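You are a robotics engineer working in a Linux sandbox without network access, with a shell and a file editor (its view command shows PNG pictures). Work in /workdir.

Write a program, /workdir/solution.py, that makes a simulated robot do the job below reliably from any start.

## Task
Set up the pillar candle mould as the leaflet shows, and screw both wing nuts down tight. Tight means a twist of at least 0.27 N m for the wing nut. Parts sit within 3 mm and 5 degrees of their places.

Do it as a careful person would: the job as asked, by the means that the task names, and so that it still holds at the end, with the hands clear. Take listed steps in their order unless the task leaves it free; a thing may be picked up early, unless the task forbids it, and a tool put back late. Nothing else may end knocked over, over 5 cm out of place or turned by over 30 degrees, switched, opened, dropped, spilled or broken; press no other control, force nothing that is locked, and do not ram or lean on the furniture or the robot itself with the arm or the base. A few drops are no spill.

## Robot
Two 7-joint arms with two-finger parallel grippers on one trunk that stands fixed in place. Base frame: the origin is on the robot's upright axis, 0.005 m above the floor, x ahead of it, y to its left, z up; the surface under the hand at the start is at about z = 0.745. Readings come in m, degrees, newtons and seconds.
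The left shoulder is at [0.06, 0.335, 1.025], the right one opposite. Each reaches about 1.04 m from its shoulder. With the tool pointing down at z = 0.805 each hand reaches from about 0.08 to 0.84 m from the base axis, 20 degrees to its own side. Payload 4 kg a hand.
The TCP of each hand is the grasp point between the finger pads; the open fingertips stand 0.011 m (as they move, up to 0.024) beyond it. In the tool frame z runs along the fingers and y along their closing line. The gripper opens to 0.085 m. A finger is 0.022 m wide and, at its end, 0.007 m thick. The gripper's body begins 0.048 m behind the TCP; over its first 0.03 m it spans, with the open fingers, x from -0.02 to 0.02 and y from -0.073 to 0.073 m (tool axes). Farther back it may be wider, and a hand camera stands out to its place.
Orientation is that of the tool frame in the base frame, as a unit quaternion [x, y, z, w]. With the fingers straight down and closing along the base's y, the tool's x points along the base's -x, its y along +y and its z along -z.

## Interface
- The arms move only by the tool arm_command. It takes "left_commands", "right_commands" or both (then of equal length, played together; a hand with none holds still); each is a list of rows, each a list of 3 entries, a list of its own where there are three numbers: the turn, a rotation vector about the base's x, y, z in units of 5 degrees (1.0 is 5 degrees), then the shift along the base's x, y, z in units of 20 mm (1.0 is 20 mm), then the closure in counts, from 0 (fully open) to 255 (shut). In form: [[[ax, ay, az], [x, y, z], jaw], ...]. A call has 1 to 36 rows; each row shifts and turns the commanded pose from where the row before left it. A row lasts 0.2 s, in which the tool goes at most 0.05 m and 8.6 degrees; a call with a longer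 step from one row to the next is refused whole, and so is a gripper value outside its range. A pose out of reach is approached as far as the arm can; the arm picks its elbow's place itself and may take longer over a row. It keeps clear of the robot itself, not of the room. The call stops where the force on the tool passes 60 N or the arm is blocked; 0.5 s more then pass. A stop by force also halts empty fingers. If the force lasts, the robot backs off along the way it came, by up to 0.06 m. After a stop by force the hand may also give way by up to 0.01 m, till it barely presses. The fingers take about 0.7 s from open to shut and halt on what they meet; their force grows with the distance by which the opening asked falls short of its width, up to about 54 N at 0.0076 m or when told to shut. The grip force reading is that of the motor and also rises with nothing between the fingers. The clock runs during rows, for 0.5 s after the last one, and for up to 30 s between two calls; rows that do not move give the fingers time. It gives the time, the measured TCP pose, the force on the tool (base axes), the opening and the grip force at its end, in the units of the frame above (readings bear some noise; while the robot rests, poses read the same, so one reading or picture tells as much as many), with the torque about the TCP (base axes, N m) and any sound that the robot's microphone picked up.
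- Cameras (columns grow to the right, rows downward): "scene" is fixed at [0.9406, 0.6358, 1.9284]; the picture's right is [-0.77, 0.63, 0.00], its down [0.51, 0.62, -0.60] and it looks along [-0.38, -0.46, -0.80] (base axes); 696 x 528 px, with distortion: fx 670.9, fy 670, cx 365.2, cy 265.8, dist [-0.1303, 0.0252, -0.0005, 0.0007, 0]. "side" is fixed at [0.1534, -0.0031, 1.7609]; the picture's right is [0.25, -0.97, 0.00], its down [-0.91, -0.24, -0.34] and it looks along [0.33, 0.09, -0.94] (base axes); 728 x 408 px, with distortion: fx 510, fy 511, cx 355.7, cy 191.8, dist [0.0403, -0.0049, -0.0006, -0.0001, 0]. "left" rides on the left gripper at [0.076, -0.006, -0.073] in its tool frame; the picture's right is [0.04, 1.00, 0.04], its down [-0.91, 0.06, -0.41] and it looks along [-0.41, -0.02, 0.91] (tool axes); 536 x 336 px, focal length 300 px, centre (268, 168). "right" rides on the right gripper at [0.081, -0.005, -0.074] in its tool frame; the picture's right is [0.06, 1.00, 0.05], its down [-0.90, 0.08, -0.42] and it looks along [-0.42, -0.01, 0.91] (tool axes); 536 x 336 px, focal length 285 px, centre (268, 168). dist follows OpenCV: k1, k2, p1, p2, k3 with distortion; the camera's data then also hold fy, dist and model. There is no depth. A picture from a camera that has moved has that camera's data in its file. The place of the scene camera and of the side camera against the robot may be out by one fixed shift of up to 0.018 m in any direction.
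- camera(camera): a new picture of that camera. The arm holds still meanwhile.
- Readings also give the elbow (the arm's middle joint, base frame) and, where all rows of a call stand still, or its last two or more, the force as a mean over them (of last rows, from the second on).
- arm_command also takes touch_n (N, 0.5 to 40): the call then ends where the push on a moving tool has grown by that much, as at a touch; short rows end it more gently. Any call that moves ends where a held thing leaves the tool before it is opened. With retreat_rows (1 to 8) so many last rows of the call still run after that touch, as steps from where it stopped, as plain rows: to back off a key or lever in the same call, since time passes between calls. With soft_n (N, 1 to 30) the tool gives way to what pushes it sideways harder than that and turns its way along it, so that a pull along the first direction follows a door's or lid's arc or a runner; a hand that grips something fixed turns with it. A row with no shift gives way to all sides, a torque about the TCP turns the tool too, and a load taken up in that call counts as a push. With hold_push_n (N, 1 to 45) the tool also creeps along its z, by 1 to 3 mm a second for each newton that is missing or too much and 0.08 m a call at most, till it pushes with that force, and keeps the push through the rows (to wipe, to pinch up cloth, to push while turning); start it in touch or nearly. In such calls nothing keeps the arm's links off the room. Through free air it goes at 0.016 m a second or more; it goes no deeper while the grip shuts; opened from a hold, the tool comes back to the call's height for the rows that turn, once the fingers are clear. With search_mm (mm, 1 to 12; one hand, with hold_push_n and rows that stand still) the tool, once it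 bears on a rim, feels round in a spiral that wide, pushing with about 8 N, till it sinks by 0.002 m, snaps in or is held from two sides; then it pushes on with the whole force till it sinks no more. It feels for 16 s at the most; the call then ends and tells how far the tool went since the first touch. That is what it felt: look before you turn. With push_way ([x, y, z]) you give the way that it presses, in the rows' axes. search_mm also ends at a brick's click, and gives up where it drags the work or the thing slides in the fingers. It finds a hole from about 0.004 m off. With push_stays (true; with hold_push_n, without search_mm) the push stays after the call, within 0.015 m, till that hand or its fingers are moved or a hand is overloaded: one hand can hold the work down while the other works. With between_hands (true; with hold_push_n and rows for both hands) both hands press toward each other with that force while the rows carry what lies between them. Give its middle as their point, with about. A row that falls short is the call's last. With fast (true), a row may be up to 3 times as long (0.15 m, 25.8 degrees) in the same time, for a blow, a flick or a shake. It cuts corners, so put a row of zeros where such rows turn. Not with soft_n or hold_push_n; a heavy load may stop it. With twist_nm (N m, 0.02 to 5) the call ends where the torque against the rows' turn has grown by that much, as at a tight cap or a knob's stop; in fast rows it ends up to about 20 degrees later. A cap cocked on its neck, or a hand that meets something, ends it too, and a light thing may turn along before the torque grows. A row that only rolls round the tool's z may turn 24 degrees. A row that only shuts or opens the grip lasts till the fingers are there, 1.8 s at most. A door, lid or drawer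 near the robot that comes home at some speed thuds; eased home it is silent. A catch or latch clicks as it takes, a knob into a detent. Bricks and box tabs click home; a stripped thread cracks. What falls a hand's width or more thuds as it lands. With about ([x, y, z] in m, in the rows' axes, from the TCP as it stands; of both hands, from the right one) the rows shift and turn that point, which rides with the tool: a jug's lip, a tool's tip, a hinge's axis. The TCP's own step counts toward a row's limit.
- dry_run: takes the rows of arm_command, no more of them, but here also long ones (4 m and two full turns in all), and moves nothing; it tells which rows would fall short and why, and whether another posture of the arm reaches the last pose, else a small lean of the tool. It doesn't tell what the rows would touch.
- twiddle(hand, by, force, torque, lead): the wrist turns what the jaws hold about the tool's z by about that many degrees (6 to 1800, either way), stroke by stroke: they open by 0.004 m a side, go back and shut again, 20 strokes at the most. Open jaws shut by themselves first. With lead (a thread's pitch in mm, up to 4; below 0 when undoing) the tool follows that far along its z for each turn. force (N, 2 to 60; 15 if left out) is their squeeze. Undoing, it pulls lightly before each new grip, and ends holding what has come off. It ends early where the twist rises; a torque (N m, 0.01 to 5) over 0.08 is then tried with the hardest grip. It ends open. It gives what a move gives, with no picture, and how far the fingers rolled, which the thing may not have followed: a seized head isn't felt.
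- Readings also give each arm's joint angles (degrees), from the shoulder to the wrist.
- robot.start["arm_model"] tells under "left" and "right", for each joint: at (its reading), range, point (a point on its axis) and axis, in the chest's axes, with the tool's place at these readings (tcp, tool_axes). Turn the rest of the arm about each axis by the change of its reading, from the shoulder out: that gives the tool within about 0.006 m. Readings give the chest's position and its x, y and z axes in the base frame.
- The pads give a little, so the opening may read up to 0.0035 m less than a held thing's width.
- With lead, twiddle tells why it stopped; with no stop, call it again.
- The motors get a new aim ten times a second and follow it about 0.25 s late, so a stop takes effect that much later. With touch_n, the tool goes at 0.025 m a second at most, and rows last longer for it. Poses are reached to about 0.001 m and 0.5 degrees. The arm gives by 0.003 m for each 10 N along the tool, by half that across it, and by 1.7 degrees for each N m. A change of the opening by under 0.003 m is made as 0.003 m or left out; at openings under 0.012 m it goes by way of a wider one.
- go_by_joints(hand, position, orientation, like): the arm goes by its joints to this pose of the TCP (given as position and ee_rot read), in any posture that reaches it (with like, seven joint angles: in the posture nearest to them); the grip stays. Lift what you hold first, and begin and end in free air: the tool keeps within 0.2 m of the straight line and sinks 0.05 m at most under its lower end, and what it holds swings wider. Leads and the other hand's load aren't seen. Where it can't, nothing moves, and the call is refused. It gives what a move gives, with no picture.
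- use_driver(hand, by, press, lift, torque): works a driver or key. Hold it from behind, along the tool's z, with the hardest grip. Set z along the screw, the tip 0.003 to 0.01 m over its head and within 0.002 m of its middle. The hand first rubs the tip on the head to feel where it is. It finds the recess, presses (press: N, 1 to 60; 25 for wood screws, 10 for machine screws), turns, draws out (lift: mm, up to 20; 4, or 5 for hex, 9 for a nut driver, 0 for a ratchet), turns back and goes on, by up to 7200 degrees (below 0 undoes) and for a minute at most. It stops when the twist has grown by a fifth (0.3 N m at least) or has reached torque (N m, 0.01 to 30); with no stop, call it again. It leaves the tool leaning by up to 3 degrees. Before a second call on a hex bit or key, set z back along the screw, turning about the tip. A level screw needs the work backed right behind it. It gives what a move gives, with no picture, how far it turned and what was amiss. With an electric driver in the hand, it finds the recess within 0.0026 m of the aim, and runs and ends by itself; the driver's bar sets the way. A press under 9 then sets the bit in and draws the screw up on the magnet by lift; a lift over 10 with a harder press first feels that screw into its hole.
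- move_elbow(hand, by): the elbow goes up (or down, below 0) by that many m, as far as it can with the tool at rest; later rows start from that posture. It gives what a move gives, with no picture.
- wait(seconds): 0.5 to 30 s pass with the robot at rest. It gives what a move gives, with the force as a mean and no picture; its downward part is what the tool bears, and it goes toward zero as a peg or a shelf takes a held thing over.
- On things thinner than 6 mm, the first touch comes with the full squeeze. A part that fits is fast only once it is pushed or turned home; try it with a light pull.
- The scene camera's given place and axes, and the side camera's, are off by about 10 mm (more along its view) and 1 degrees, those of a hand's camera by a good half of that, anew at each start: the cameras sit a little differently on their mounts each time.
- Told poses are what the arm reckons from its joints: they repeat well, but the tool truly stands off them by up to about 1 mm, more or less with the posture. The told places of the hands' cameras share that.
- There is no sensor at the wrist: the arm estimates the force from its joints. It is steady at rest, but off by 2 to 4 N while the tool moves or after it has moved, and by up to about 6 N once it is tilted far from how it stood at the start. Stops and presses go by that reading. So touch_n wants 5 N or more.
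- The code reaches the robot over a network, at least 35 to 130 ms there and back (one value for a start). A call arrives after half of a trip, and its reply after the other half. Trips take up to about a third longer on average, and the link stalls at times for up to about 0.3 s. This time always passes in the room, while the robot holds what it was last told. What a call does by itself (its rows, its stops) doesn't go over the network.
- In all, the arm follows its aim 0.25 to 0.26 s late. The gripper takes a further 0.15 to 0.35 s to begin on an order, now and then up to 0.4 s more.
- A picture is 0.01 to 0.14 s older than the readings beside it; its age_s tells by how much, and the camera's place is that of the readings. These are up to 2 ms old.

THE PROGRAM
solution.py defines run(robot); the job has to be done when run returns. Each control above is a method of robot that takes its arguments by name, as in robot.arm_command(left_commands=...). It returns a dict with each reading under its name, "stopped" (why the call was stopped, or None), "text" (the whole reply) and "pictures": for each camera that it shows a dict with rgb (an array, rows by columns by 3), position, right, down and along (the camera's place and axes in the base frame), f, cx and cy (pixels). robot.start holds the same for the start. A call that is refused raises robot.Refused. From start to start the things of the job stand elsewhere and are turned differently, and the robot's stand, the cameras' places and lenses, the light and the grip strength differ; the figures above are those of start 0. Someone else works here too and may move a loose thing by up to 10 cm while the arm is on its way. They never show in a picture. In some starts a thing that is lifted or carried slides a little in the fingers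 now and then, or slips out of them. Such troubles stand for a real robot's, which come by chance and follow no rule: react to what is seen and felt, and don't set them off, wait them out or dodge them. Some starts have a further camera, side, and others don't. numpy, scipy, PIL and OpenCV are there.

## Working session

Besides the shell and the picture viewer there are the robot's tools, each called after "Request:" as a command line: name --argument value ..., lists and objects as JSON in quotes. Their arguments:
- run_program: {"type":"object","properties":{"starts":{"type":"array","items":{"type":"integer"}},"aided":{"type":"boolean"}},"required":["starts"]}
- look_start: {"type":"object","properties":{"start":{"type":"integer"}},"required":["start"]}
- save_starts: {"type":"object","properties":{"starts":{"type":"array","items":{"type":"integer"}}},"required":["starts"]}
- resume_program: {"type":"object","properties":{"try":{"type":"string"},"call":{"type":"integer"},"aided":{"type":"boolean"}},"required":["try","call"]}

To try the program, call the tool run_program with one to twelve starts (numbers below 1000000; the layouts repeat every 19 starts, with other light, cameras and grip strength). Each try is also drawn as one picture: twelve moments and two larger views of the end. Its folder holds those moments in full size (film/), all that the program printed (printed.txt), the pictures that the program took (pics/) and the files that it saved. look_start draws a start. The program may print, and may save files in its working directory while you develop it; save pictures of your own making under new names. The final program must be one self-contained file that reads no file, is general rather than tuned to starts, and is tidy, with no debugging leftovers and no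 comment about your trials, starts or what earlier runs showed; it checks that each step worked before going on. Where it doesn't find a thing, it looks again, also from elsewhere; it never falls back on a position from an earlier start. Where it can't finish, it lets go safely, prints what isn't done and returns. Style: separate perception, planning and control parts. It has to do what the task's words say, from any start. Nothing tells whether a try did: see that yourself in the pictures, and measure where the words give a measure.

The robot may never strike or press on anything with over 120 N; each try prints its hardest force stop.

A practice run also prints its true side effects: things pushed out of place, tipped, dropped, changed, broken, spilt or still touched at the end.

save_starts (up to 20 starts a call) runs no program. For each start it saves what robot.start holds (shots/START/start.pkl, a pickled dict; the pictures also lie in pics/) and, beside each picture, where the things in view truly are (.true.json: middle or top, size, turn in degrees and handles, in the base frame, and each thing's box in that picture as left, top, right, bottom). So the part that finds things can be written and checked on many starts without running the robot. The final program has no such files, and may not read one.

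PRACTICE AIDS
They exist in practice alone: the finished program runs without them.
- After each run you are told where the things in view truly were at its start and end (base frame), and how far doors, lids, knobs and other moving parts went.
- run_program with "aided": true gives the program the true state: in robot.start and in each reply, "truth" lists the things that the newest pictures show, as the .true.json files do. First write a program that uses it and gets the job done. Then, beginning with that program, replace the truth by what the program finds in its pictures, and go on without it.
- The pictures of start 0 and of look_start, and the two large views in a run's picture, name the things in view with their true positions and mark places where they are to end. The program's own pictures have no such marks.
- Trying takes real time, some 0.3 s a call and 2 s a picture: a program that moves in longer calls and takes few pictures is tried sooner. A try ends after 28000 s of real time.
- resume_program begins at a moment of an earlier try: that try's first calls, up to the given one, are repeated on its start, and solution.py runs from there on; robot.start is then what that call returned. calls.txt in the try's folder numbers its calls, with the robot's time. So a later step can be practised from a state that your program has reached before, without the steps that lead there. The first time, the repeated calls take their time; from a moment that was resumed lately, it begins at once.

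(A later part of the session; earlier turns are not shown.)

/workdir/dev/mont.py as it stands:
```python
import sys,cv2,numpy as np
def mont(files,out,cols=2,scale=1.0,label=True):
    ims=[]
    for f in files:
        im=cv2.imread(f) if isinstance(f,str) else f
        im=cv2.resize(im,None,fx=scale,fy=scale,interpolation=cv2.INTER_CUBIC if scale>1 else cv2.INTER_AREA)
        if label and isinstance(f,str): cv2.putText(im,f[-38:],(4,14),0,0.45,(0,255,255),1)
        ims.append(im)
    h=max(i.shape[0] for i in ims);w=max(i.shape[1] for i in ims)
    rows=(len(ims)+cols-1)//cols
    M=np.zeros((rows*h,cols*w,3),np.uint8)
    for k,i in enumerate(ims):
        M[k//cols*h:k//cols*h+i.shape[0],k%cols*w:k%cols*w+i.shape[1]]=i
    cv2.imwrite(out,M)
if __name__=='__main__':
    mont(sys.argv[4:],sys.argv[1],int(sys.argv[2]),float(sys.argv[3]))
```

View /workdir/view/pins.png

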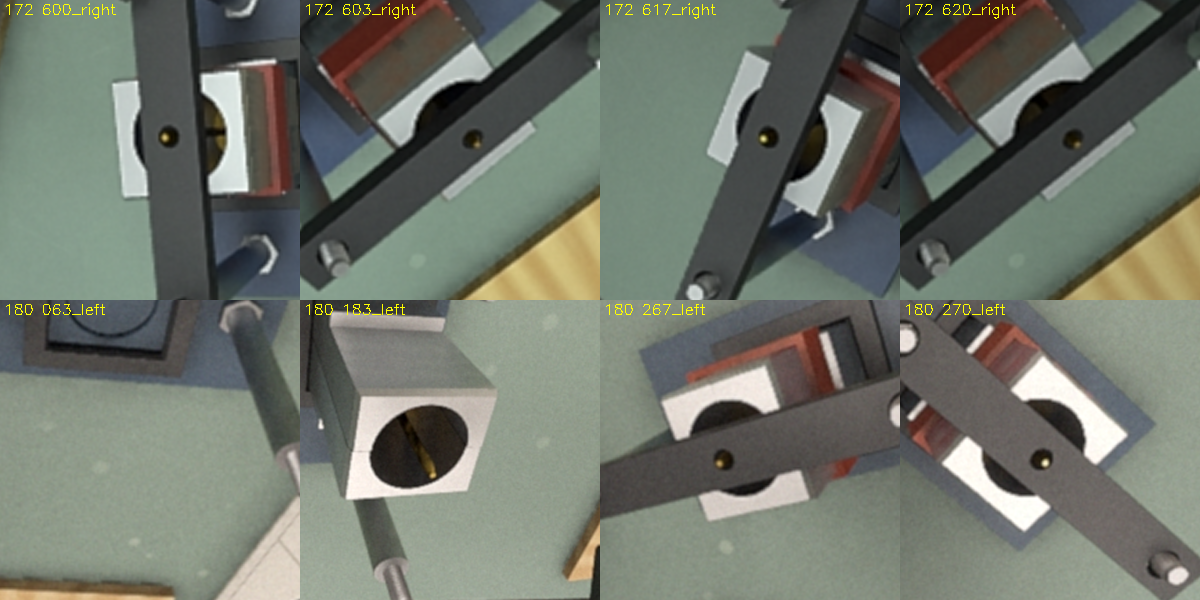

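```bash
cd /workdir && cmp solution.py dev/final_v5.py && echo same && wc -l solution.py && ls -d */ && ls -dt runs/* tries/* 2>/dev/null | head -20; grep -n "open(\|import " solution.py | head -30
```

```text
same
2477 solution.py
dev/
pics/
runs/
shots/
start0/
view/
runs/055_start178
runs/055_start176
runs/055_start180
runs/055_start172
runs/055_start171
runs/055_start181
runs/055_start175
runs/055_start170
runs/055_start173
runs/055_start174
runs/055_start177
runs/055_start179
runs/054_start165
runs/053_start165
runs/053_start159
runs/053_start166
runs/053_start161
runs/053_start164
runs/053_start162
runs/053_start168
8:import contextlib
9:import copy
10:import heapq
11:import itertools
12:from dataclasses import dataclass
13:from functools import cached_property, lru_cache
15:import cv2
16:import numpy as np
17:from scipy import ndimage
18:from scipy.spatial import ConvexHull
19:from scipy.spatial.transform import Rotation
```

```bash
cd /workdir && cat dev/src/i_job.py
```

```text
# ======================================================================
# The job
# ======================================================================

MOST_STEPS, MOST_SETBACKS, MOST_VAIN_HUNTS = 100, 20, 3


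class Hopeless(Exception):
    """Trying again will not help."""


class Job:
    """Looks at the next part, moves it one step toward its seat and looks again, till all is in place."""

    def __init__(self, crew):
        self.crew, self.scene = crew, crew.get_bearings()
        self.clue, self.shunned, self.tight, self.handler = self.scene.base.middle, [], set(), None
        self.vain_hunts = 0

    def undone(self):
        steps = [f"placing a {kind.name}" for kind in self.scene.kit.values() for _ in self.scene.free_seats(kind)]
        return steps + ["tightening a nut"] * (2 - len(self.tight))

    def work(self):
        setbacks, step = 0, self.take_stock
        for _ in range(MOST_STEPS):
            try:
                step()
                step = self.advance
            except Trouble as trouble:
                print(f"Setback: {trouble}.")
                setbacks, step = setbacks + 1, self.recover
                self.clue = trouble.place if isinstance(trouble, Lost) else self.scene.base.middle
            if not self.undone():
                return
            if setbacks > MOST_SETBACKS or self.vain_hunts > MOST_VAIN_HUNTS:
                break
        raise Hopeless("too many tries have failed")

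    def take_stock(self):
        scene = self.scene
        by_the_boards = ndimage.distance_transform_edt(~scene.table.raised) * Plan.STEP < 0.12
        scene.take_stock(scene.survey, by_the_boards, 0.57)
        for board in scene.table.boards:
            if any(map(scene.missing, scene.kit.values())):
                self.look_around(board.middle)

    def recover(self):
        """Empties the hand and, after a setback near the mould, checks what has been mounted."""
        self.free_hand()
        if np.linalg.norm((self.clue - self.scene.base.middle)[:2]) < 0.15:
            with contextlib.suppress(NoWay):
                self.look_around(self.scene.base.middle)

    def advance(self):
        scene = self.scene
        for seat in {seat for name, seat in scene.mounted if name == "nut"} - self.tight:
            Screwing(self.crew, self.handler.arm, seat).finish()
            self.tight.add(seat)
            print("A wing nut is tight.")
            self.free_hand()
            return
        if scene.missing(scene.next_kind()):
            self.hunt()
        kind = scene.next_kind()
        if not scene.loose_of(kind):
            raise Hopeless(f"no {kind.name} is to be found")
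        part, views = self.inspect(scene.loose_of(kind)[0])
        if not part:
            print(f"A {kind.name} is in its seat.")
        elif scene.premature():
            self.move_on(*self.inspect(scene.loosen(scene.premature()[-1])))
        else:
            self.move_on(part, views)

    def look_around(self, place):
        scene = self.scene
        views = self.crew.look_over(np.r_[place[:2], scene.table.height + 0.02], 2)
        if np.linalg.norm(place[:2] - scene.base.middle[:2]) < 0.02 and scene.follow_mould(views):
            scene.review(views)
        scene.take_stock(views, Plan.around(place, 0.22), 0.52)
        return views

    def hunt(self):
        """Looks over more and more of the table till the parts that are due have turned up."""
        def way_to(place):
            return np.linalg.norm(place[:2] - self.clue[:2])

        scene, seen = self.scene, []
        likely = [scene.base.middle, *(board.middle for board in scene.table.boards)]
        grid = [place for place in lattice(0.6, 0.24) + [0.42, 0] if place[0] < 0.8 and Plan.at(scene.table.top, place)]
        for place in [self.clue, *sorted(likely, key=way_to), *sorted(grid, key=way_to)]:
            with contextlib.suppress(NoWay):
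                seen.append((self.look_around(place), Plan.around(place, 0.22)))
            if not scene.missing(scene.next_kind()):
                return
        self.vain_hunts += 1
        for views, region in seen:
            scene.take_stock(views, region, 0.4)

    def inspect(self, part):
        """Looks closely at a part. Gives it as it lies, or None if it is due and in its seat, and the views."""
        scene, views = self.scene, []
        marks = apply(part.pose, part.shape.skin[::len(part.shape.skin) // 25])
        for count in range(1, 5):
            views.append(self.crew.look_at(part.middle, 0.12 + part.shape.radius, 27, views, marks=marks))
            if count == 1:
                continue
            if np.linalg.norm(part.middle - scene.base.middle) < 0.1:
                if scene.follow_mould(views) and part.kind == scene.next_kind().name and scene.check_seat(part, views):
                    return None, views
            sureness, found = scene.relocate(part, views)
            if sureness > 0.7 - 0.07 * count or sureness < 0.2:
                break
        if sureness < 0.42:
            scene.doubt(part)
            raise Lost(f"the {part.kind} is not where it was thought to be", part.middle)
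        scene.loose[scene.loose.index(part)] = found
        return found, views

    def move_on(self, part, views):
        """Brings the part into its seat, or to a place and attitude from which it can get there."""
        move = Planner(self.scene, part, self.crew.arms, self.shunned).plan()
        if not move:
            self.scene.doubt(part)
            raise Lost(f"there is no way to grip the {part.kind}", part.middle)
        self.handler = handler = Handler(self.crew, part, move)
        target = move.target
        self.shunned.append(part.pose @ move.grasp.tool)
        if isinstance(move, Push):
            handler.push(views)
            return
        handler.pick(views)
        try:
            if target.seat is None:
                handler.set_down(target.pose, target.then.pose)
                return
            handler.insert()
        except NoWay:
            self.shunned.append(target.pose @ move.grasp.tool)
            raise
        if handler.kind.screwed:
            handler.start_thread()
        else:
            handler.let_go()

    def free_hand(self):
        """Gets the hand empty, open and clear of the table."""
        arm = self.crew.active
        if arm.load:
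            self.handler.put_back()
        elif arm.opening < WIDE_OPEN - MM:
            self.handler.let_go()
        else:
            self.crew.rise(arm, CLEAR)


def run(robot):
    crew, job = Crew(robot), None
    try:
        job = Job(crew)
        job.work()
    except (Trouble, Hopeless, robot.Refused) as trouble:
        print(f"Giving up: {trouble}.")
    with contextlib.suppress(Trouble, robot.Refused):
        if job:
            job.free_hand()
        crew.use(None)
    undone = job.undone() if job else ["the whole job"]
    print("Not done: " + ", ".join(undone) + "." if undone else "The mould is set up and both wing nuts are tight.")
```

```bash
cd /workdir && ls runs/055_start177 && cat runs/055_start177/printed.txt && ls runs/055_start177/pics/*.png | tr '\n' ' ' | sed 's#runs/055_start177/pics/##g' && grep -n "class Screwing" -A 175 dev/src/h2_handling.py
```

```text
calls.txt
film
film.png
pics
printed.txt
solution.py
A pin is in its seat.
A half is in its seat.
A half is in its seat.
A band is in its seat.
A bar is in its seat.
A wing nut is tight.
A wing nut is tight.
The mould is set up and both wing nuts are tight.
000_left.png 000_right.png 000_scene.png 000_side.png 001_left.png 002_right.png 009_left.png 013_left.png 016_left.png 021_right.png 025_right.png 028_right.png 034_right.png 037_right.png 041_right.png 045_right.png 051_left.png 055_left.png 058_left.png 062_left.png 066_left.png 069_left.png 077_left.png 087_left.png 091_left.png 102_left.png 105_left.png 111_left.png 114_left.png 122_right.png 129_right.png 134_right.png 144_right.png 150_right.png 155_left.png 159_left.png 163_left.png 172_left.png 177_left.png 186_left.png 192_left.png 197_right.png 201_right.png 205_right.png 214_right.png 218_right.png 228_right.png 234_right.png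 239_right.png 242_right.png 247_right.png 255_right.png 260_right.png 269_right.png 272_right.png 276_right.png 279_right.png 286_right.png 298_right.png 310_right.png 313_right.png 320_right.png 328_right.png 333_right.png 341_right.png 351_right.png 360_right.png 369_right.png 379_right.png 388_right.png 398_right.png 407_right.png 417_right.png 426_right.png 438_right.png 450_right.png 482_right.png 486_right.png 494_left.png 504_left.png 513_left.png 516_left.png 522_left.png 538_left.png 545_left.png 556_left.png 561_left.png 564_left.png 568_left.png 578_left.png 583_left.png 586_left.png 590_left.png 597_left.png 606_left.png 615_left.png 625_left.png 634_left.png 643_left.png 653_left.png 662_left.png 671_left.png 680_left.png 692_left.png 712_left.png 733_left.png 152:class Screwing:
153-    """Screws one wing nut down by half turns.
154-
155-    The pads grip the wings' flat sides and the fingertips push on the hub, so that the loose base stays put.
156-    """
157-
158-    def __init__(self, crew, arm, seat):
159-        self.crew, self.scene, self.kind, self.arm, self.seat = crew, crew.scene, crew.scene.kit["nut"], arm, seat
160-        mm = self.scene.scale * MM
161-        self.hold, self.opening = shift(Z * (13 * mm + fingertip(3 * mm))) @ DOWN, 39 * mm + 2 * GAP
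162-        self.nut, self.lead = self.scene.base.pose @ self.scene.on_base["nut", seat], PITCH * mm / 360
163-        self.thread_left = min((THREAD_TOP - BAR_TOP) * mm, self.nut[2, 3] - self.scene.bar_top())
164-        self.idle_twists, self.seated = [TWIST_NOISE], False
165-
166-    def finish(self):
167-        arm = self.arm
168-        if arm.opening == WIDE_OPEN:
169-            self.crew.use(arm)
170-            arm.set_opening(self.opening)
171-            self.crew.travel(arm, shift(Z * 0.025) @ self._wound_back() @ self.hold)
172-        for _ in range(26):
173-            self._grip()
174-            start = arm.roll
175-            self.seated = self.seated or self._run_down()
176-            tight = self.seated and self._tighten()
177-            self.thread_left -= (arm.roll - start) * self.lead
178-            self._note_nut(shift(-Z * (arm.roll - start) * self.lead) @ self.nut @ turn(Z, start - arm.roll))
179-            arm.ease()
180-            arm.set_opening(self.opening)
181-            if tight:
182-                return
183-        raise Trouble("the wing nut does not get tight")
184-
185-    def _note_nut(self, pose):
186-        self.nut = pose
187-        self.scene.mount(self.kind, self.seat, pose)
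188-
189-    def _wound_back(self):
190-        """Of the nut's two like poses the one that leaves the hand the longer stroke."""
191-        return min((self.nut @ same for same in self.kind.symmetries),
192-                   key=lambda nut: (self.arm.kinematics.roll_of(nut @ self.hold) + ROLL_LIMIT - 15) % 360)
193-
194-    def _grip(self):
195-        """Turns the open fingers back, centres them on the nut by a picture and shuts them on its wings."""
196-        arm, scene, nut = self.arm, self.scene, self._wound_back()
197-        arm.spin(arm.kinematics.roll_of(nut @ self.hold) - arm.roll, 22.5)
198-        view = arm.look()
199-        scene.follow_mould([view])
200-        self.nut = scene.follow_nut(view, self.seat, nut)
201-        for lift in (0, 2, 4):
202-            arm.aim = arm.pose
203-            arm.feel(shift(Z * lift * MM) @ self.nut @ self.hold)
204-            arm.set_opening(0)
205-            if MM < arm.width < 7 * MM:
206-                return
207-            arm.set_opening(self.opening)
208-        del scene.mounted["nut", self.seat]
209-        raise Lost("the wing nut is not on its stud", self.nut[:3, 3])
210-
211-    def _run_down(self):
212-        """Turns the nut on by one stroke, slowly once it nears the bar; tells whether it met a twist."""
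213-        arm = self.arm
214-        near = min(self.nut[2, 3] - self.scene.bar_top(), self.thread_left) < 2 * MM
215-        arm.press(FIRM_PUSH if near else 12)
216-        degrees = min(180, STROKE_END - arm.roll)
217-        if arm.spin(degrees, 6 if near else 20, degrees * self.lead, twist_nm=0.3):
218-            return True
219-        self.idle_twists.append(arm.torque[2])
220-        return False
221-
222-    def _tighten(self):
223-        """Turns on in steps; tells whether the twist came to be over the one asked for beyond doubt.
224-
225-        The steps get small once the twist is high, for from then on the base may turn along.
226-        """
227-        arm, twists = self.arm, []
228-        arm.press(FIRM_PUSH)
229-        while self.seated and arm.roll < ROLL_LIMIT:
230-            arm.spin(np.interp(sum(twists[-2:]) / 2, (0.2, 0.55), (4, 0.5)), 2)
231-            twists.append(arm.torque[2] - np.median(self.idle_twists))
232-            if any(np.mean(twists[-count:]) > TIGHT + 3 * TWIST_NOISE / np.sqrt(count)
233-                   for count in range(8, len(twists) + 1)):
234-                return True
235-            self.seated = len(twists) < 6 or np.mean(twists[-4:]) > 0.15
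236-            if self.seated and len(twists) == 12:
237-                arm.press(8)
238-        return False
239-
240-
```

```bash
cd /workdir && P=runs/055_start177/pics && python dev/mont.py view/b177.png 4 0.8 $P/388_right.png $P/398_right.png $P/407_right.png $P/417_right.png $P/426_right.png $P/438_right.png $P/450_right.png $P/482_right.png $P/653_left.png $P/662_left.png $P/671_left.png $P/680_left.png $P/692_left.png $P/712_left.png $P/733_left.png && sed -n '436,484p;676,780p' runs/055_start177/calls.txt | cut -c1-170
```

```text
436 668.3 s camera
437 671.3 s go_by_joints
438 672.1 s arm_command
439 672.1 s camera
440 684.6 s arm_command
441 689.6 s go_by_joints
442 691.0 s arm_command
443 693.3 s go_by_joints
444 695.8 s go_by_joints
445 697.9 s arm_command
446 698.7 s arm_command
447 698.7 s camera
448 699.7 s arm_command
449 701.4 s arm_command
450 702.4 s arm_command
451 703.1 s arm_command
452 704.5 s arm_command
453 705.9 s arm_command
454 707.6 s go_by_joints
455 708.4 s arm_command
456 708.5 s camera
457 710.5 s go_by_joints
458 712.3 s arm_command
459 713.5 s arm_command
460 714.6 s arm_command
461 716.2 s arm_command
462 717.5 s arm_command
463 719.6 s go_by_joints
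464 720.4 s arm_command
465 720.4 s camera
466 722.8 s go_by_joints
467 723.6 s arm_command
468 723.6 s camera
469 729.5 s arm_command
470 730.6 s arm_command
471 735.4 s go_by_joints
472 738.3 s arm_command
473 739.1 s arm_command
474 739.1 s camera
475 740.0 s arm_command
476 741.3 s arm_command
477 742.3 s arm_command
478 743.0 s arm_command
479 744.7 s arm_command
480 746.1 s arm_command
481 748.6 s go_by_joints
482 749.5 s arm_command
483 751.8 s go_by_joints
484 753.0 s arm_command
676 1027.6 s arm_command
677 1027.7 s camera
678 1028.5 s arm_command
679 1030.1 s arm_command
680 1031.5 s arm_command
681 1032.4 s arm_command
682 1033.2 s arm_command
683 1035.6 s arm_command
684 1037.0 s arm_command
685 1037.9 s arm_command
686 1038.7 s arm_command
687 1039.7 s arm_command
688 1040.7 s arm_command
689 1041.7 s arm_command
690 1042.4 s arm_command
691 1043.4 s arm_command
692 1044.3 s arm_command
693 1045.1 s arm_command
694 1046.0 s arm_command
695 1047.4 s arm_command
696 1049.3 s arm_command
697 1050.4 s arm_command
698 1051.2 s arm_command
699 1052.7 s arm_command
700 1054.2 s arm_command
701 1058.2 s go_by_joints
```

View /workdir/view/b177.png

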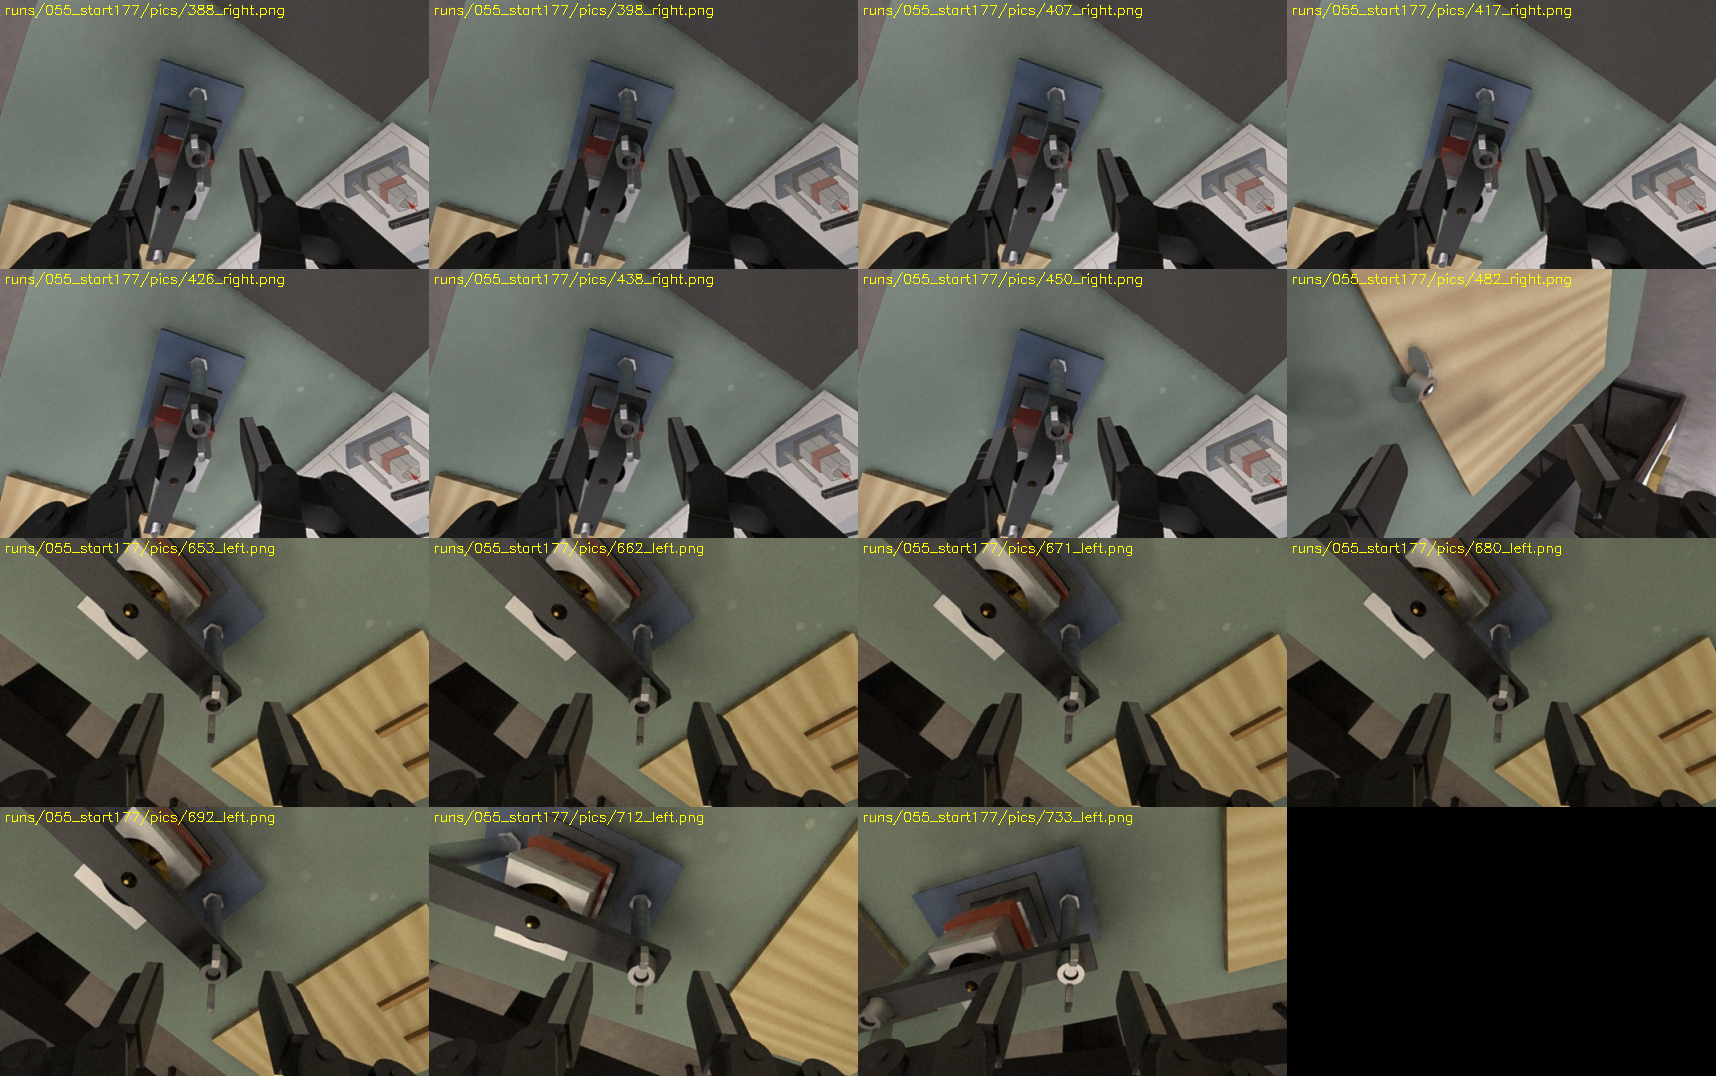

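```bash
cd /workdir && ls runs/055_start177/film && sed -n '395,436p' runs/055_start177/calls.txt | tr '\n' ';' | sed 's/arm_command/ac/g'
```

```text
00_0s.png
01_39s.png
02_80s.png
03_137s.png
04_192s.png
05_270s.png
06_336s.png
07_462s.png
08_638s.png
09_786s.png
10_918s.png
11_1058s.png
395 609.9 s ac;396 611.2 s ac;397 612.2 s ac;398 613.1 s ac;399 613.9 s ac;400 621.2 s ac;401 622.8 s ac;402 624.2 s ac;403 627.8 s ac;404 628.5 s ac;405 628.6 s camera;406 629.5 s ac;407 631.1 s ac;408 632.4 s ac;409 633.4 s ac;410 634.1 s ac;411 638.4 s ac;412 639.7 s ac;413 640.7 s ac;414 641.5 s ac;415 642.6 s ac;416 643.6 s ac;417 644.5 s ac;418 645.5 s ac;419 646.5 s ac;420 647.4 s ac;421 648.4 s ac;422 649.3 s ac;423 650.1 s ac;424 650.8 s ac;425 651.8 s ac;426 652.5 s ac;427 654.1 s ac;428 655.5 s ac;429 656.6 s ac;430 657.4 s ac;431 658.7 s ac;432 659.6 s ac;433 662.1 s go_by_joints;434 667.5 s ac;435 668.2 s ac;436 668.3 s camera;
```

View /workdir/runs/055_start177/film.png

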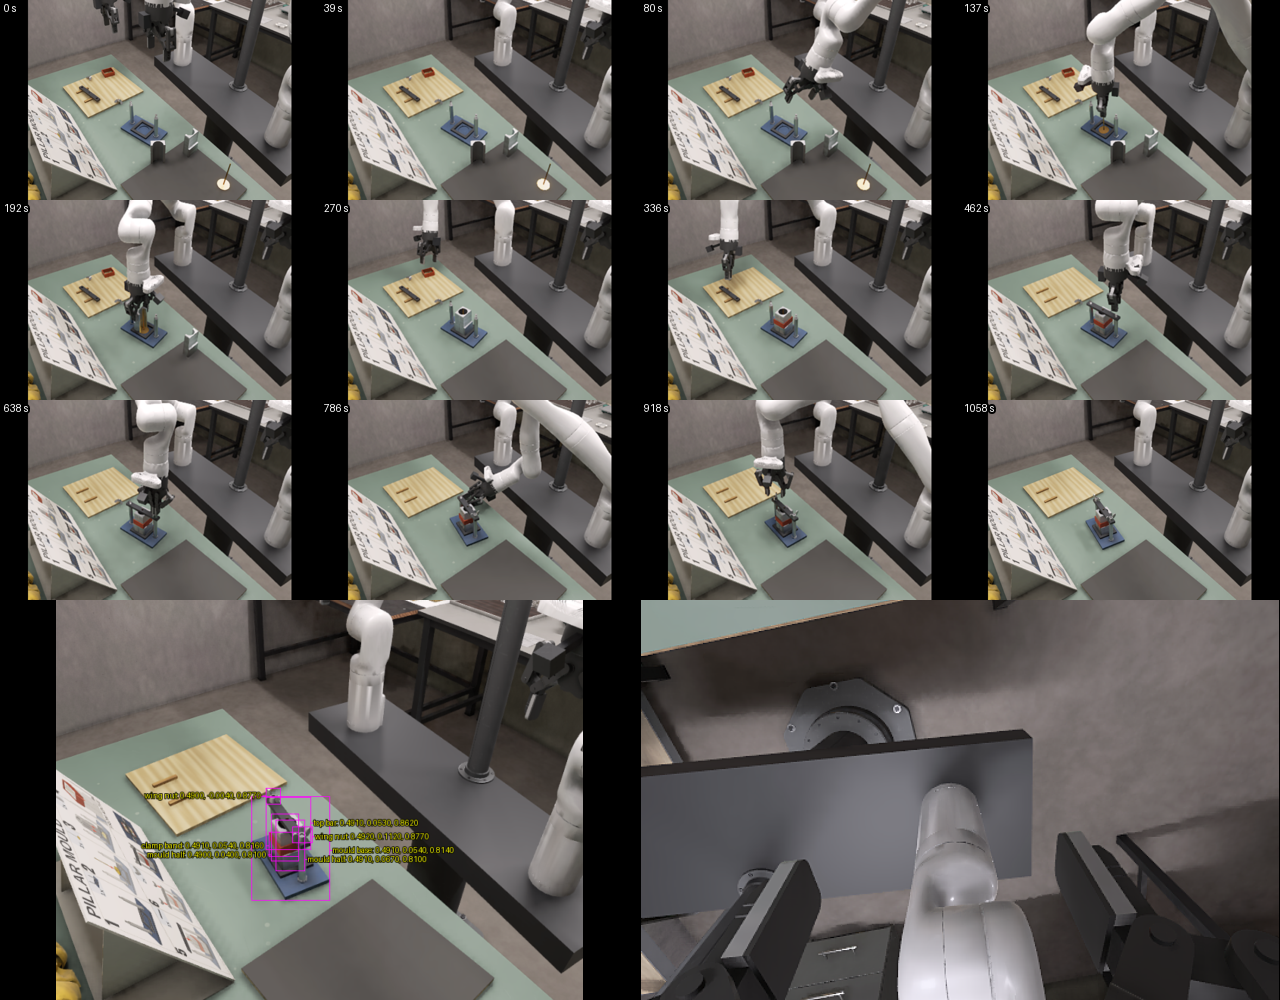

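```bash
cd /workdir && cat dev/mk.sh && ls dev dev/src && cat dev/hook.py 2>/dev/null | head -120; sed -n 1,20p dev/src/h2_handling.py; grep -n "TWIST_NOISE\|FIRM_PUSH\|^TIGHT\|STROKE_END\|ROLL_LIMIT" dev/src/*.py
```

```text
#!/bin/bash
# mk.sh [plain | resume-try calls]
cd /workdir; cat dev/src/*.py > solution.py
if [ "$1" != plain ]; then
  cat dev/hook.py >> solution.py
  if [ -n "$1" ]; then echo "RESUME=('$1',$2)" >> solution.py; else echo "RESUME=None" >> solution.py; fi
  [ -f dev/extra.py ] && cat dev/extra.py >> solution.py
fi
python3 -c "exec(open('solution.py').read())" && wc -l solution.py
dev:
alarm.py
c.py
cal
calib_h.py
calibbench.py
calibbench2.py
calls.py
chaos.py
dims.json
dims.py
drops.py
ed.py
ex1.py
ex2.py
ex3.py
ex4.py
exlib.py
final_v1.py
final_v2.py
final_v3.py
final_v4.py
final_v5.py
furnbench.py
gather.py
gather2.py
gripbench.py
hook.py
lean.py
lib0.py
load.py
mk.sh
mont.py
nopin.py
nutturn.py
ortho.py
p.sh
par.sh
pics.py
pinch_test.py
replay.py
smoke.py
src
strokes.sh
truth.py
truthlib.py

dev/src:
a_geometry.py
b_shape.py
c_parts.py
d1_fit.py
d2_table.py
d3_find.py
d4_scene.py
e_kinematics.py
f1_ways.py
f2_grasps.py
g_arm.py
h1_crew.py
h2_handling.py
i_job.py


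# ---------------- development hook ----------------
import pickle,time,sys,os,traceback
np.set_printoptions(precision=1,suppress=True,linewidth=250)
NAME={'base':'mould base','half':'mould half','pin':'wick pin','band':'clamp band','bar':'top bar','nut':'wing nut'}
REC=[]; NOW={'clock':0,'truth':[],'n':0}; OVER=[]
def say(*a): log(f"#{NOW['n']} {NOW['clock']:.0f}s",' '.join(' '.join(str(x) for x in a).split()).replace('[ ','[').replace(' ]',']'))
import builtins
def log(*t):
    with open(OUT+'/log.txt','a') as f: f.write(' '.join(t)+'\n')
def print(*a):
    t=' '.join(map(str,a)); log(t)
    if 'in its seat' not in t: builtins.print(f"#{NOW['n']}",t[:200])
class Tape:
    def __init__(s,robot,past=(),start=None):
        s.robot,s.past=robot,list(past); s.start=start or robot.start; s.Refused=robot.Refused
    def __getattr__(s,name):
        def call(**k):
            if len(REC)>1300: raise RuntimeError('too many calls')
            if s.past:
                n,_,r=s.past.pop(0); assert n==name,f'tape diverges at {len(REC)}: {n} {name}'
            else:
                try: r=getattr(s.robot,name)(**k)
                except s.Refused as e: r=str(e)
            if not isinstance(r,str) and name!='camera': r={a:b for a,b in r.items() if a!='pictures'}
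            REC.append((name,k,r)); NOW['n']=len(REC)
            if isinstance(r,str): say('REFUSED',name,r[:150]); raise s.Refused(r)
            NOW['clock']=r.get('clock',NOW['clock'])
            if name=='camera': NOW['truth']=r.get('truth',[])
            odd=[f'{a}:{b}'[:170] for a,b in r.items() if 'reach' in a or a=='heard' or (a=='stopped' and b and 'asked' not in b)]
            if odd: say('!!',*odd)
            if 'search_mm' in k: say('GROPE',[l for l in r['text'].split('\n') if not l.startswith(('left','right','chest','clock','truth'))])
            return {a:b for a,b in r.items() if a!='truth'}
        return call
def err(body,pose=None):
    pose=body.pose if pose is None else pose; m=apply(pose,body.shape.middle); T=[t for t in NOW['truth'] if t['name']==NAME[body.kind]]
    if not T: return f'at {m/MM} t{tilt_of(pose):.0f}'
    t=min(T,key=lambda t:np.linalg.norm(t['centre']-m)); return f"err {(m-t['centre'])/MM} t{tilt_of(pose):.0f}/{t['tilt']}"
def overlay(views,bodies,others,tag):
    for v in views:
        px=[v.outline(b,others)[1] for b in bodies]; P=px[0] if len(px[0]) else np.array([[0,0],[535,335.]])
        c=(P.min(0)+P.max(0))/2; k=240/(np.ptp(P,axis=0).max()+40); M=np.c_[np.eye(2)*k,120-c*k]
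        im=cv2.warpAffine(np.ascontiguousarray(v.rgb[...,::-1]),M,(240,240),flags=cv2.INTER_CUBIC)
        for q,col in zip(px,[(0,255,0)]+[(0,200,255)]*9):
            for p in (q-c)*k+120: cv2.circle(im,(int(p[0]*16),int(p[1]*16)),7,col,-1,cv2.LINE_AA,4)
        cv2.putText(im,f"{NOW['n']} {tag}",(2,12),0,.42,(255,0,255),1); OVER.append(1); cv2.imwrite(f"{OUT}/{NOW['n']:04d}_{len(OVER):03d}_{tag.split()[0]}.jpg",im)
def spy(cls,name):
    def deco(f):
        old=getattr(cls,name); setattr(cls,name,lambda *a,**k:f(old,*a,**k))
    return deco
@spy(Scene,'take_stock')
def _(old,s,*a):
    n=len(s.loose); old(s,*a); say('stock',[f'{p.kind} {p.middle[:2]/MM} t{tilt_of(p.pose):.0f}' for p in s.loose[n:]])
@spy(Scene,'relocate')
def _(old,s,part,views):
    m,b=old(s,part,views); say('relocate',b.kind,f'{m:.2f}',len(views),'moved',(b.middle-part.middle)/MM,err(b)); overlay(views,[b],s.things(part),f'reloc {m:.2f}'); return m,b
@spy(Scene,'confirm')
def _(old,s,part,view,earlier):
    m=part.middle; r=old(s,part,view,earlier); say('confirm',r,f'{agreement([view],part,s.things()):.2f}',(part.middle-m)/MM,err(part)); overlay([view],[part],s.things(),'confirm'); return r
@spy(Scene,'follow_mould')
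def _(old,s,views,held=()):
    p=s.base.pose; r=old(s,views,held); t=twist_of(inverse(p)@s.base.pose)
    NOW['mould']=f"mould {r} {agreement(views,s.base,[*s.things(),*held]):.2f} {t[:3]/MM} {np.degrees(t[5]):.1f} {err(s.base).split(' t')[0]}"
    if held or not r: say(NOW['mould']); overlay(views,[*s.mould(),*held],[*s.things(),*held],'mould')
    return r
@spy(Scene,'follow_load')
def _(old,s,view,load):
    b=old(s,view,load); say('load',b.kind,f'{agreement([view],b,s.things()):.2f}',(b.middle-load.middle)/MM,np.degrees(twist_of(b.pose@inverse(load.pose))[3:]),err(b,view.pose_of(b))); overlay([view],[b],s.things(),'load'); return b
@spy(Scene,'follow_nut')
def _(old,s,view,seat,exp):
    p=old(s,view,seat,exp); b=s.kit['nut'].body(p); o=s.things(s.mounted['nut',seat])
    NOW['nut']=f"nut {agreement([view],b,o):.2f} {(p-exp)[:3,3]/MM} gap {(p[2,3]-s.bar_top())/MM:.1f} {err(b).split(' t')[0]}"; overlay([view],[b,s.base],o,'nut'); return p
@spy(Screwing,'_grip')
def _(old,s): n=len(REC); old(s); NOW['g']=len(REC),s.arm.pose,len(REC)-n,s.arm.width
@spy(Screwing,'_note_nut')
def _(old,s,pose):
    if 'g' in NOW:
        n,at,c,w=NOW.pop('g'); h=s.arm.side; say(f'stroke {s.arm.kinematics.roll_of(at):.0f}>{s.arm.roll:.0f}','RETRY'*(c>5),f'w{w/MM:.1f}>{s.arm.width/MM:.1f} sunk {(at-s.arm.pose)[2,3]/MM:.1f}',NOW['nut'],NOW['mould'].split(' err')[0].split(' at')[0],'|',' '.join(f"{r[h+'_ft_force'][2]:.0f}/{r[h+'_ft_torque'][2]:.2f}"+'S'*bool(r['stopped']) for _,_,r in REC[n:] if not isinstance(r,str)).replace('0.','.'))
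    old(s,pose)
@spy(Scene,'check_seat')
def _(old,s,part,views):
    k=s.kit[part.kind]; b=max((refit(views,k.body(part.pose,4,3),s.things(part),FROM_AFAR[i:]) for i in range(3)),key=lambda b:agreement(views,b,s.things(part))); off=min((apply(inverse(s.base.pose@q),b.middle)-k.shape.middle for q in k.seats),key=np.linalg.norm)
    a=agreement(views,b,s.things(part)); overlay(views,[b,s.base],s.things(part),f'seat {a:.2f}'); rest=[f'{m.kind} {agreement(views,m,s.things()):.2f}' for m in s.mounted.values()]
    r=old(s,part,views); say('seat',r,part.kind,f'{a:.2f}',off/MM,err(b),NOW['mould'],*rest); return r
@spy(Planner,'plan')
def _(old,s):
    t0=time.process_time(); T=old(s)
    if isinstance(T,Push): say('plan push',T.arm.side,(T.target-s.part.pose)[:3,3]/MM,f'w{T.grasp.width/MM:.1f} off {apply(inverse(T.grasp.tool),s.part.shape.heart)[0]/MM:.0f} {time.process_time()-t0:.0f}s')
    elif T: say('plan',T.arm.side,'rough'*T.grasp.rough,f"w{T.grasp.width/MM:.1f} lean {180-tilt_of(s.part.pose@T.grasp.tool):.0f}>{180-tilt_of(T.target.pose@T.grasp.tool):.0f} seat {T.target.seat} to",T.target.pose[:3,3]/MM,f"t{tilt_of(T.target.pose):.0f} {time.process_time()-t0:.0f}s")
    return T
@spy(Handler,'pick')
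def _(old,s,views):
    try: old(s,views)
    finally: say('pick',f'w{s.arm.width/MM:.1f}',twist_of(inverse(s.part.pose@s.grasp.tool)@s.arm.pose)[:3]/MM)
@spy(Arm,'feel')
def _(old,s,goal):
    r=old(s,goal)
    if s.load and (r or sys._getframe(2).f_code.co_name!='follow'): say('feel',r,((s.pose-goal)@s.load.pose)[:3,3]/MM,'f',s.force)
    elif r and sys._getframe(2).f_code.co_name!='_reach': say('touch',sys._getframe(2).f_code.co_name,(s.pose-goal)[:3,3]/MM)
    return r
OUT='ov'; plain_run=run
def run(robot):
    os.makedirs(OUT,exist_ok=True); past,start=(),None
    if RESUME: d=pickle.load(open(f'/workdir/runs/{RESUME[0]}/tape.pkl','rb')); past,start=d['rec'][:RESUME[1]],d['start']
    tape=Tape(robot,past,start)
    try: plain_run(tape)
    except Exception as e: log(traceback.format_exc()); print('CRASH',repr(e))
    finally:
        say('cpu',time.process_time())
        if OUT=='ov': pickle.dump(dict(start=tape.start,rec=REC),open('tape.pkl','wb'))
class Handler:
    """With one arm, pushes a part along, or picks it up and puts it down or into its seat."""

    def __init__(self, crew, part, transfer):
        self.crew, self.scene, self.part, self.kind = crew, crew.scene, part, crew.scene.kit[part.kind]
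        self.arm, self.grasp, self.target = transfer.arm, transfer.grasp, transfer.target

    def _approach(self, views):
        """Brings the open fingers near the part and looks at it once more; gives the tool's pose for the grasp."""
        arm, grasp, part = self.arm, self.grasp, self.part
        back = shift(-Z * grasp.standoff)
        self.crew.use(arm)
        arm.set_opening(grasp.opening)
        self.crew.travel(arm, part.pose @ grasp.tool @ back)
        if not self.scene.confirm(part, arm.look(), views):
            raise Trouble(f"the {part.kind} is no longer where it was")
        tool, arm.aim = part.pose @ grasp.tool, arm.pose
        arm.feel(tool @ back)
        return tool

dev/src/h2_handling.py:91:            seat = seat @ turn(Z, arm.kinematics.roll_of(tool(entry)) + STROKE_END)
dev/src/h2_handling.py:129:        arm.spin(STROKE_END - arm.roll, 15, hold_push_n=5)
dev/src/h2_handling.py:147:STROKE_END, ROLL_LIMIT = 90, 160
dev/src/h2_handling.py:148:TIGHT, TWIST_NOISE = 0.27, 0.11
dev/src/h2_handling.py:149:FIRM_PUSH = 42
dev/src/h2_handling.py:164:        self.idle_twists, self.seated = [TWIST_NOISE], False
dev/src/h2_handling.py:192:                   key=lambda nut: (self.arm.kinematics.roll_of(nut @ self.hold) + ROLL_LIMIT - 15) % 360)
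dev/src/h2_handling.py:215:        arm.press(FIRM_PUSH if near else 12)
dev/src/h2_handling.py:216:        degrees = min(180, STROKE_END - arm.roll)
dev/src/h2_handling.py:228:        arm.press(FIRM_PUSH)
dev/src/h2_handling.py:229:        while self.seated and arm.roll < ROLL_LIMIT:
dev/src/h2_handling.py:232:            if any(np.mean(twists[-count:]) > TIGHT + 3 * TWIST_NOISE / np.sqrt(count)
```

```bash
cd /workdir && cat dev/src/g_arm.py
```

```text
# ======================================================================
# Control: one arm with its gripper and camera
# ======================================================================

WIDE_OPEN = 0.085
STIFFNESS = np.array([5000, 5000, 2800])


class NoWay(Trouble):
    """The arm can't get to a pose."""


class Lost(Trouble):
    """A part is gone from the place where it was last known to be."""

    def __init__(self, text, place):
        super().__init__(text)
        self.place = place


class Arm:
    """aim is the tool pose last commanded, pose the measured one, load the body in the fingers."""

    def __init__(self, robot, side):
        self.robot, self.side = robot, side
        self.kinematics = Kinematics(robot.start["arm_model"][side], np.array(robot.start["chest position"]))
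        self._read(robot.start)
        self.aim, self.opening, self.load = self.pose, self.width, None
        self.mount = Belief(inverse(self.pose) @ camera_pose(robot.camera(camera=side)["pictures"][side]), 7, 0.7)

    def _read(self, reply):
        def reading(name):
            return np.array(reply[f"{self.side}_{name}"], float)

        self.pose = pose_of(Rotation.from_quat(reading("ee_rot")).as_matrix(), reading("position"))
        self.force, self.torque, self.joints = reading("ft_force"), reading("ft_torque"), reading("joint angles")
        self.width = float(reading("width"))

    def _note(self, reply, guarded=False):
        """Takes in a move's reply and tells whether the move was stopped, as only a guarded one may be."""
        self._read(reply)
        why = reply["stopped"] or ""
        if why:
            self.aim = self.pose
        if "left the tool" in why or (self.load and self.width < self.opening + 1.2 * MM):
            self.load = None
            raise Lost("the part left the fingers", self.pose[:3, 3])
        if why and not guarded:
            raise Trouble(why)
        return bool(why)

    def _play(self, steps, **guard):
        jaw = float(np.clip((85.2 - self.opening / MM) / 0.336, 0, 255))
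        rows = [[list(np.degrees(step[3:]) / 5), list(step[:3] / 0.02), jaw] for step in steps]
        return any(self._note(self.robot.arm_command(**{f"{self.side}_commands": rows[i:i + 36]}, **guard), bool(guard))
                   for i in range(0, len(rows), 36))

    def line(self, goal, pace=0.02, swing_pace=5.0, **guard):
        """Goes straight to the goal, by so much a row. Tells whether the guard ended the move early."""
        start, way = self.aim, goal[:3, 3] - self.aim[:3, 3]
        distance, angle = apart(start, goal)
        count = max(1, int(np.ceil(max(distance / pace, angle / swing_pace) - 1e-6)))
        self.aim = goal
        if self._play([np.r_[way, twist_of(goal @ inverse(start))[3:]] / count] * count, **guard):
            if "touch_n" in guard:
                self.aim = between(start, goal, (self.pose[:3, 3] - start[:3, 3]) @ way / (distance ** 2 + 1e-12))
            return True
        return False

    def move(self, goal, pace=0.02):
        """Goes straight through free air and makes sure that it arrived."""
        self.line(goal, pace)
        distance, angle = apart(self.pose, goal)
        if distance > 6 * MM or angle > 4:
            self.aim = self.pose
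            raise Trouble("the arm fell short of its aim")

    def jump(self, goal, joints):
        """Goes by the joints to a posture. A move that bulges or is refused is made in two halves."""
        halfway = (joints + self.joints) / 2
        middle = self.kinematics.forward(halfway)
        bulge = (middle - (self.pose + goal) / 2)[:3, 3]
        if bulge[2] > -0.035 and np.linalg.norm(bulge) < 0.15:
            try:
                reply = self.robot.go_by_joints(hand=self.side, position=list(goal[:3, 3]), like=list(joints),
                                                orientation=list(Rotation.from_matrix(goal[:3, :3]).as_quat()))
                self.aim = goal
                self._note(reply)
                return
            except self.robot.Refused as refusal:
                if abs(joints - self.joints).max() < 50:
                    raise NoWay(f"the arm finds no way: {refusal}") from None
        self.jump(middle, halfway)
        self.jump(goal, joints)

    def feel(self, goal):
        """Goes gently toward the goal and stops at a touch, which it tells."""
        return self.line(goal, 5 * MM, touch_n=7)

    def climb(self, route):
        if route.first is not self.aim:
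            self.move(route.first, 0.012 if self.load else 0.03)

    def follow(self, route):
        """Goes from the route's first pose to its goal, or as near to it as it gets without a touch."""
        self.jump(route.last, route.way[-1])
        if route.last is not route.goal and self.feel(route.goal):
            self.move(shift(Z * 8 * MM) @ self.aim)

    def press(self, force):
        """Pushes straight down harder by about this force, by aiming lower, unless what it bears on gives way."""
        slack, height = self.force, self.pose[2, 3]
        for _ in range(5):
            excess = self.force - slack - Z * force
            if np.linalg.norm(excess) > 6.5 and self.pose[2, 3] > height - 5 * MM:
                self.line(shift(excess / STIFFNESS) @ self.aim, 4 * MM)

    def ease(self):
        """Ends a push."""
        if self.pose[2, 3] > self.aim[2, 3] + 0.5 * MM:
            self.line(shift(Z * (self.pose[2, 3] - self.aim[2, 3])) @ self.aim, 6 * MM)

    def grope(self):
        """Feels round for the opening on whose rim the load stands."""
        self._play([np.zeros(6)] * 2, hold_push_n=8, search_mm=4, push_way=[0, 0, -1])
        self.aim = self.pose

    @property
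    def roll(self):
        return self.kinematics.roll_of(self.pose)

    def spin(self, degrees, pace, sink=0.0, **guard):
        """Turns the tool clockwise about its z while it sinks by so much. Tells whether the guard ended that."""
        count, axis = int(np.ceil(abs(degrees) / pace)), self.aim[:3, 2]
        self.aim = self.aim @ shift(Z * sink) @ turn(Z, degrees)
        return self._play([np.r_[axis * sink, axis * np.radians(degrees)] / max(count, 1)] * count, **guard)

    def pause(self, rows=1):
        self._play([np.zeros(6)] * rows)

    def set_opening(self, opening):
        if abs(opening - self.opening) > MM:
            self.opening = float(np.clip(opening, 0, WIDE_OPEN))
            self.pause()

    def look(self):
        self.pause()
        return View(self.robot.camera(camera=self.side)["pictures"][self.side], self.mount, self.width)
```

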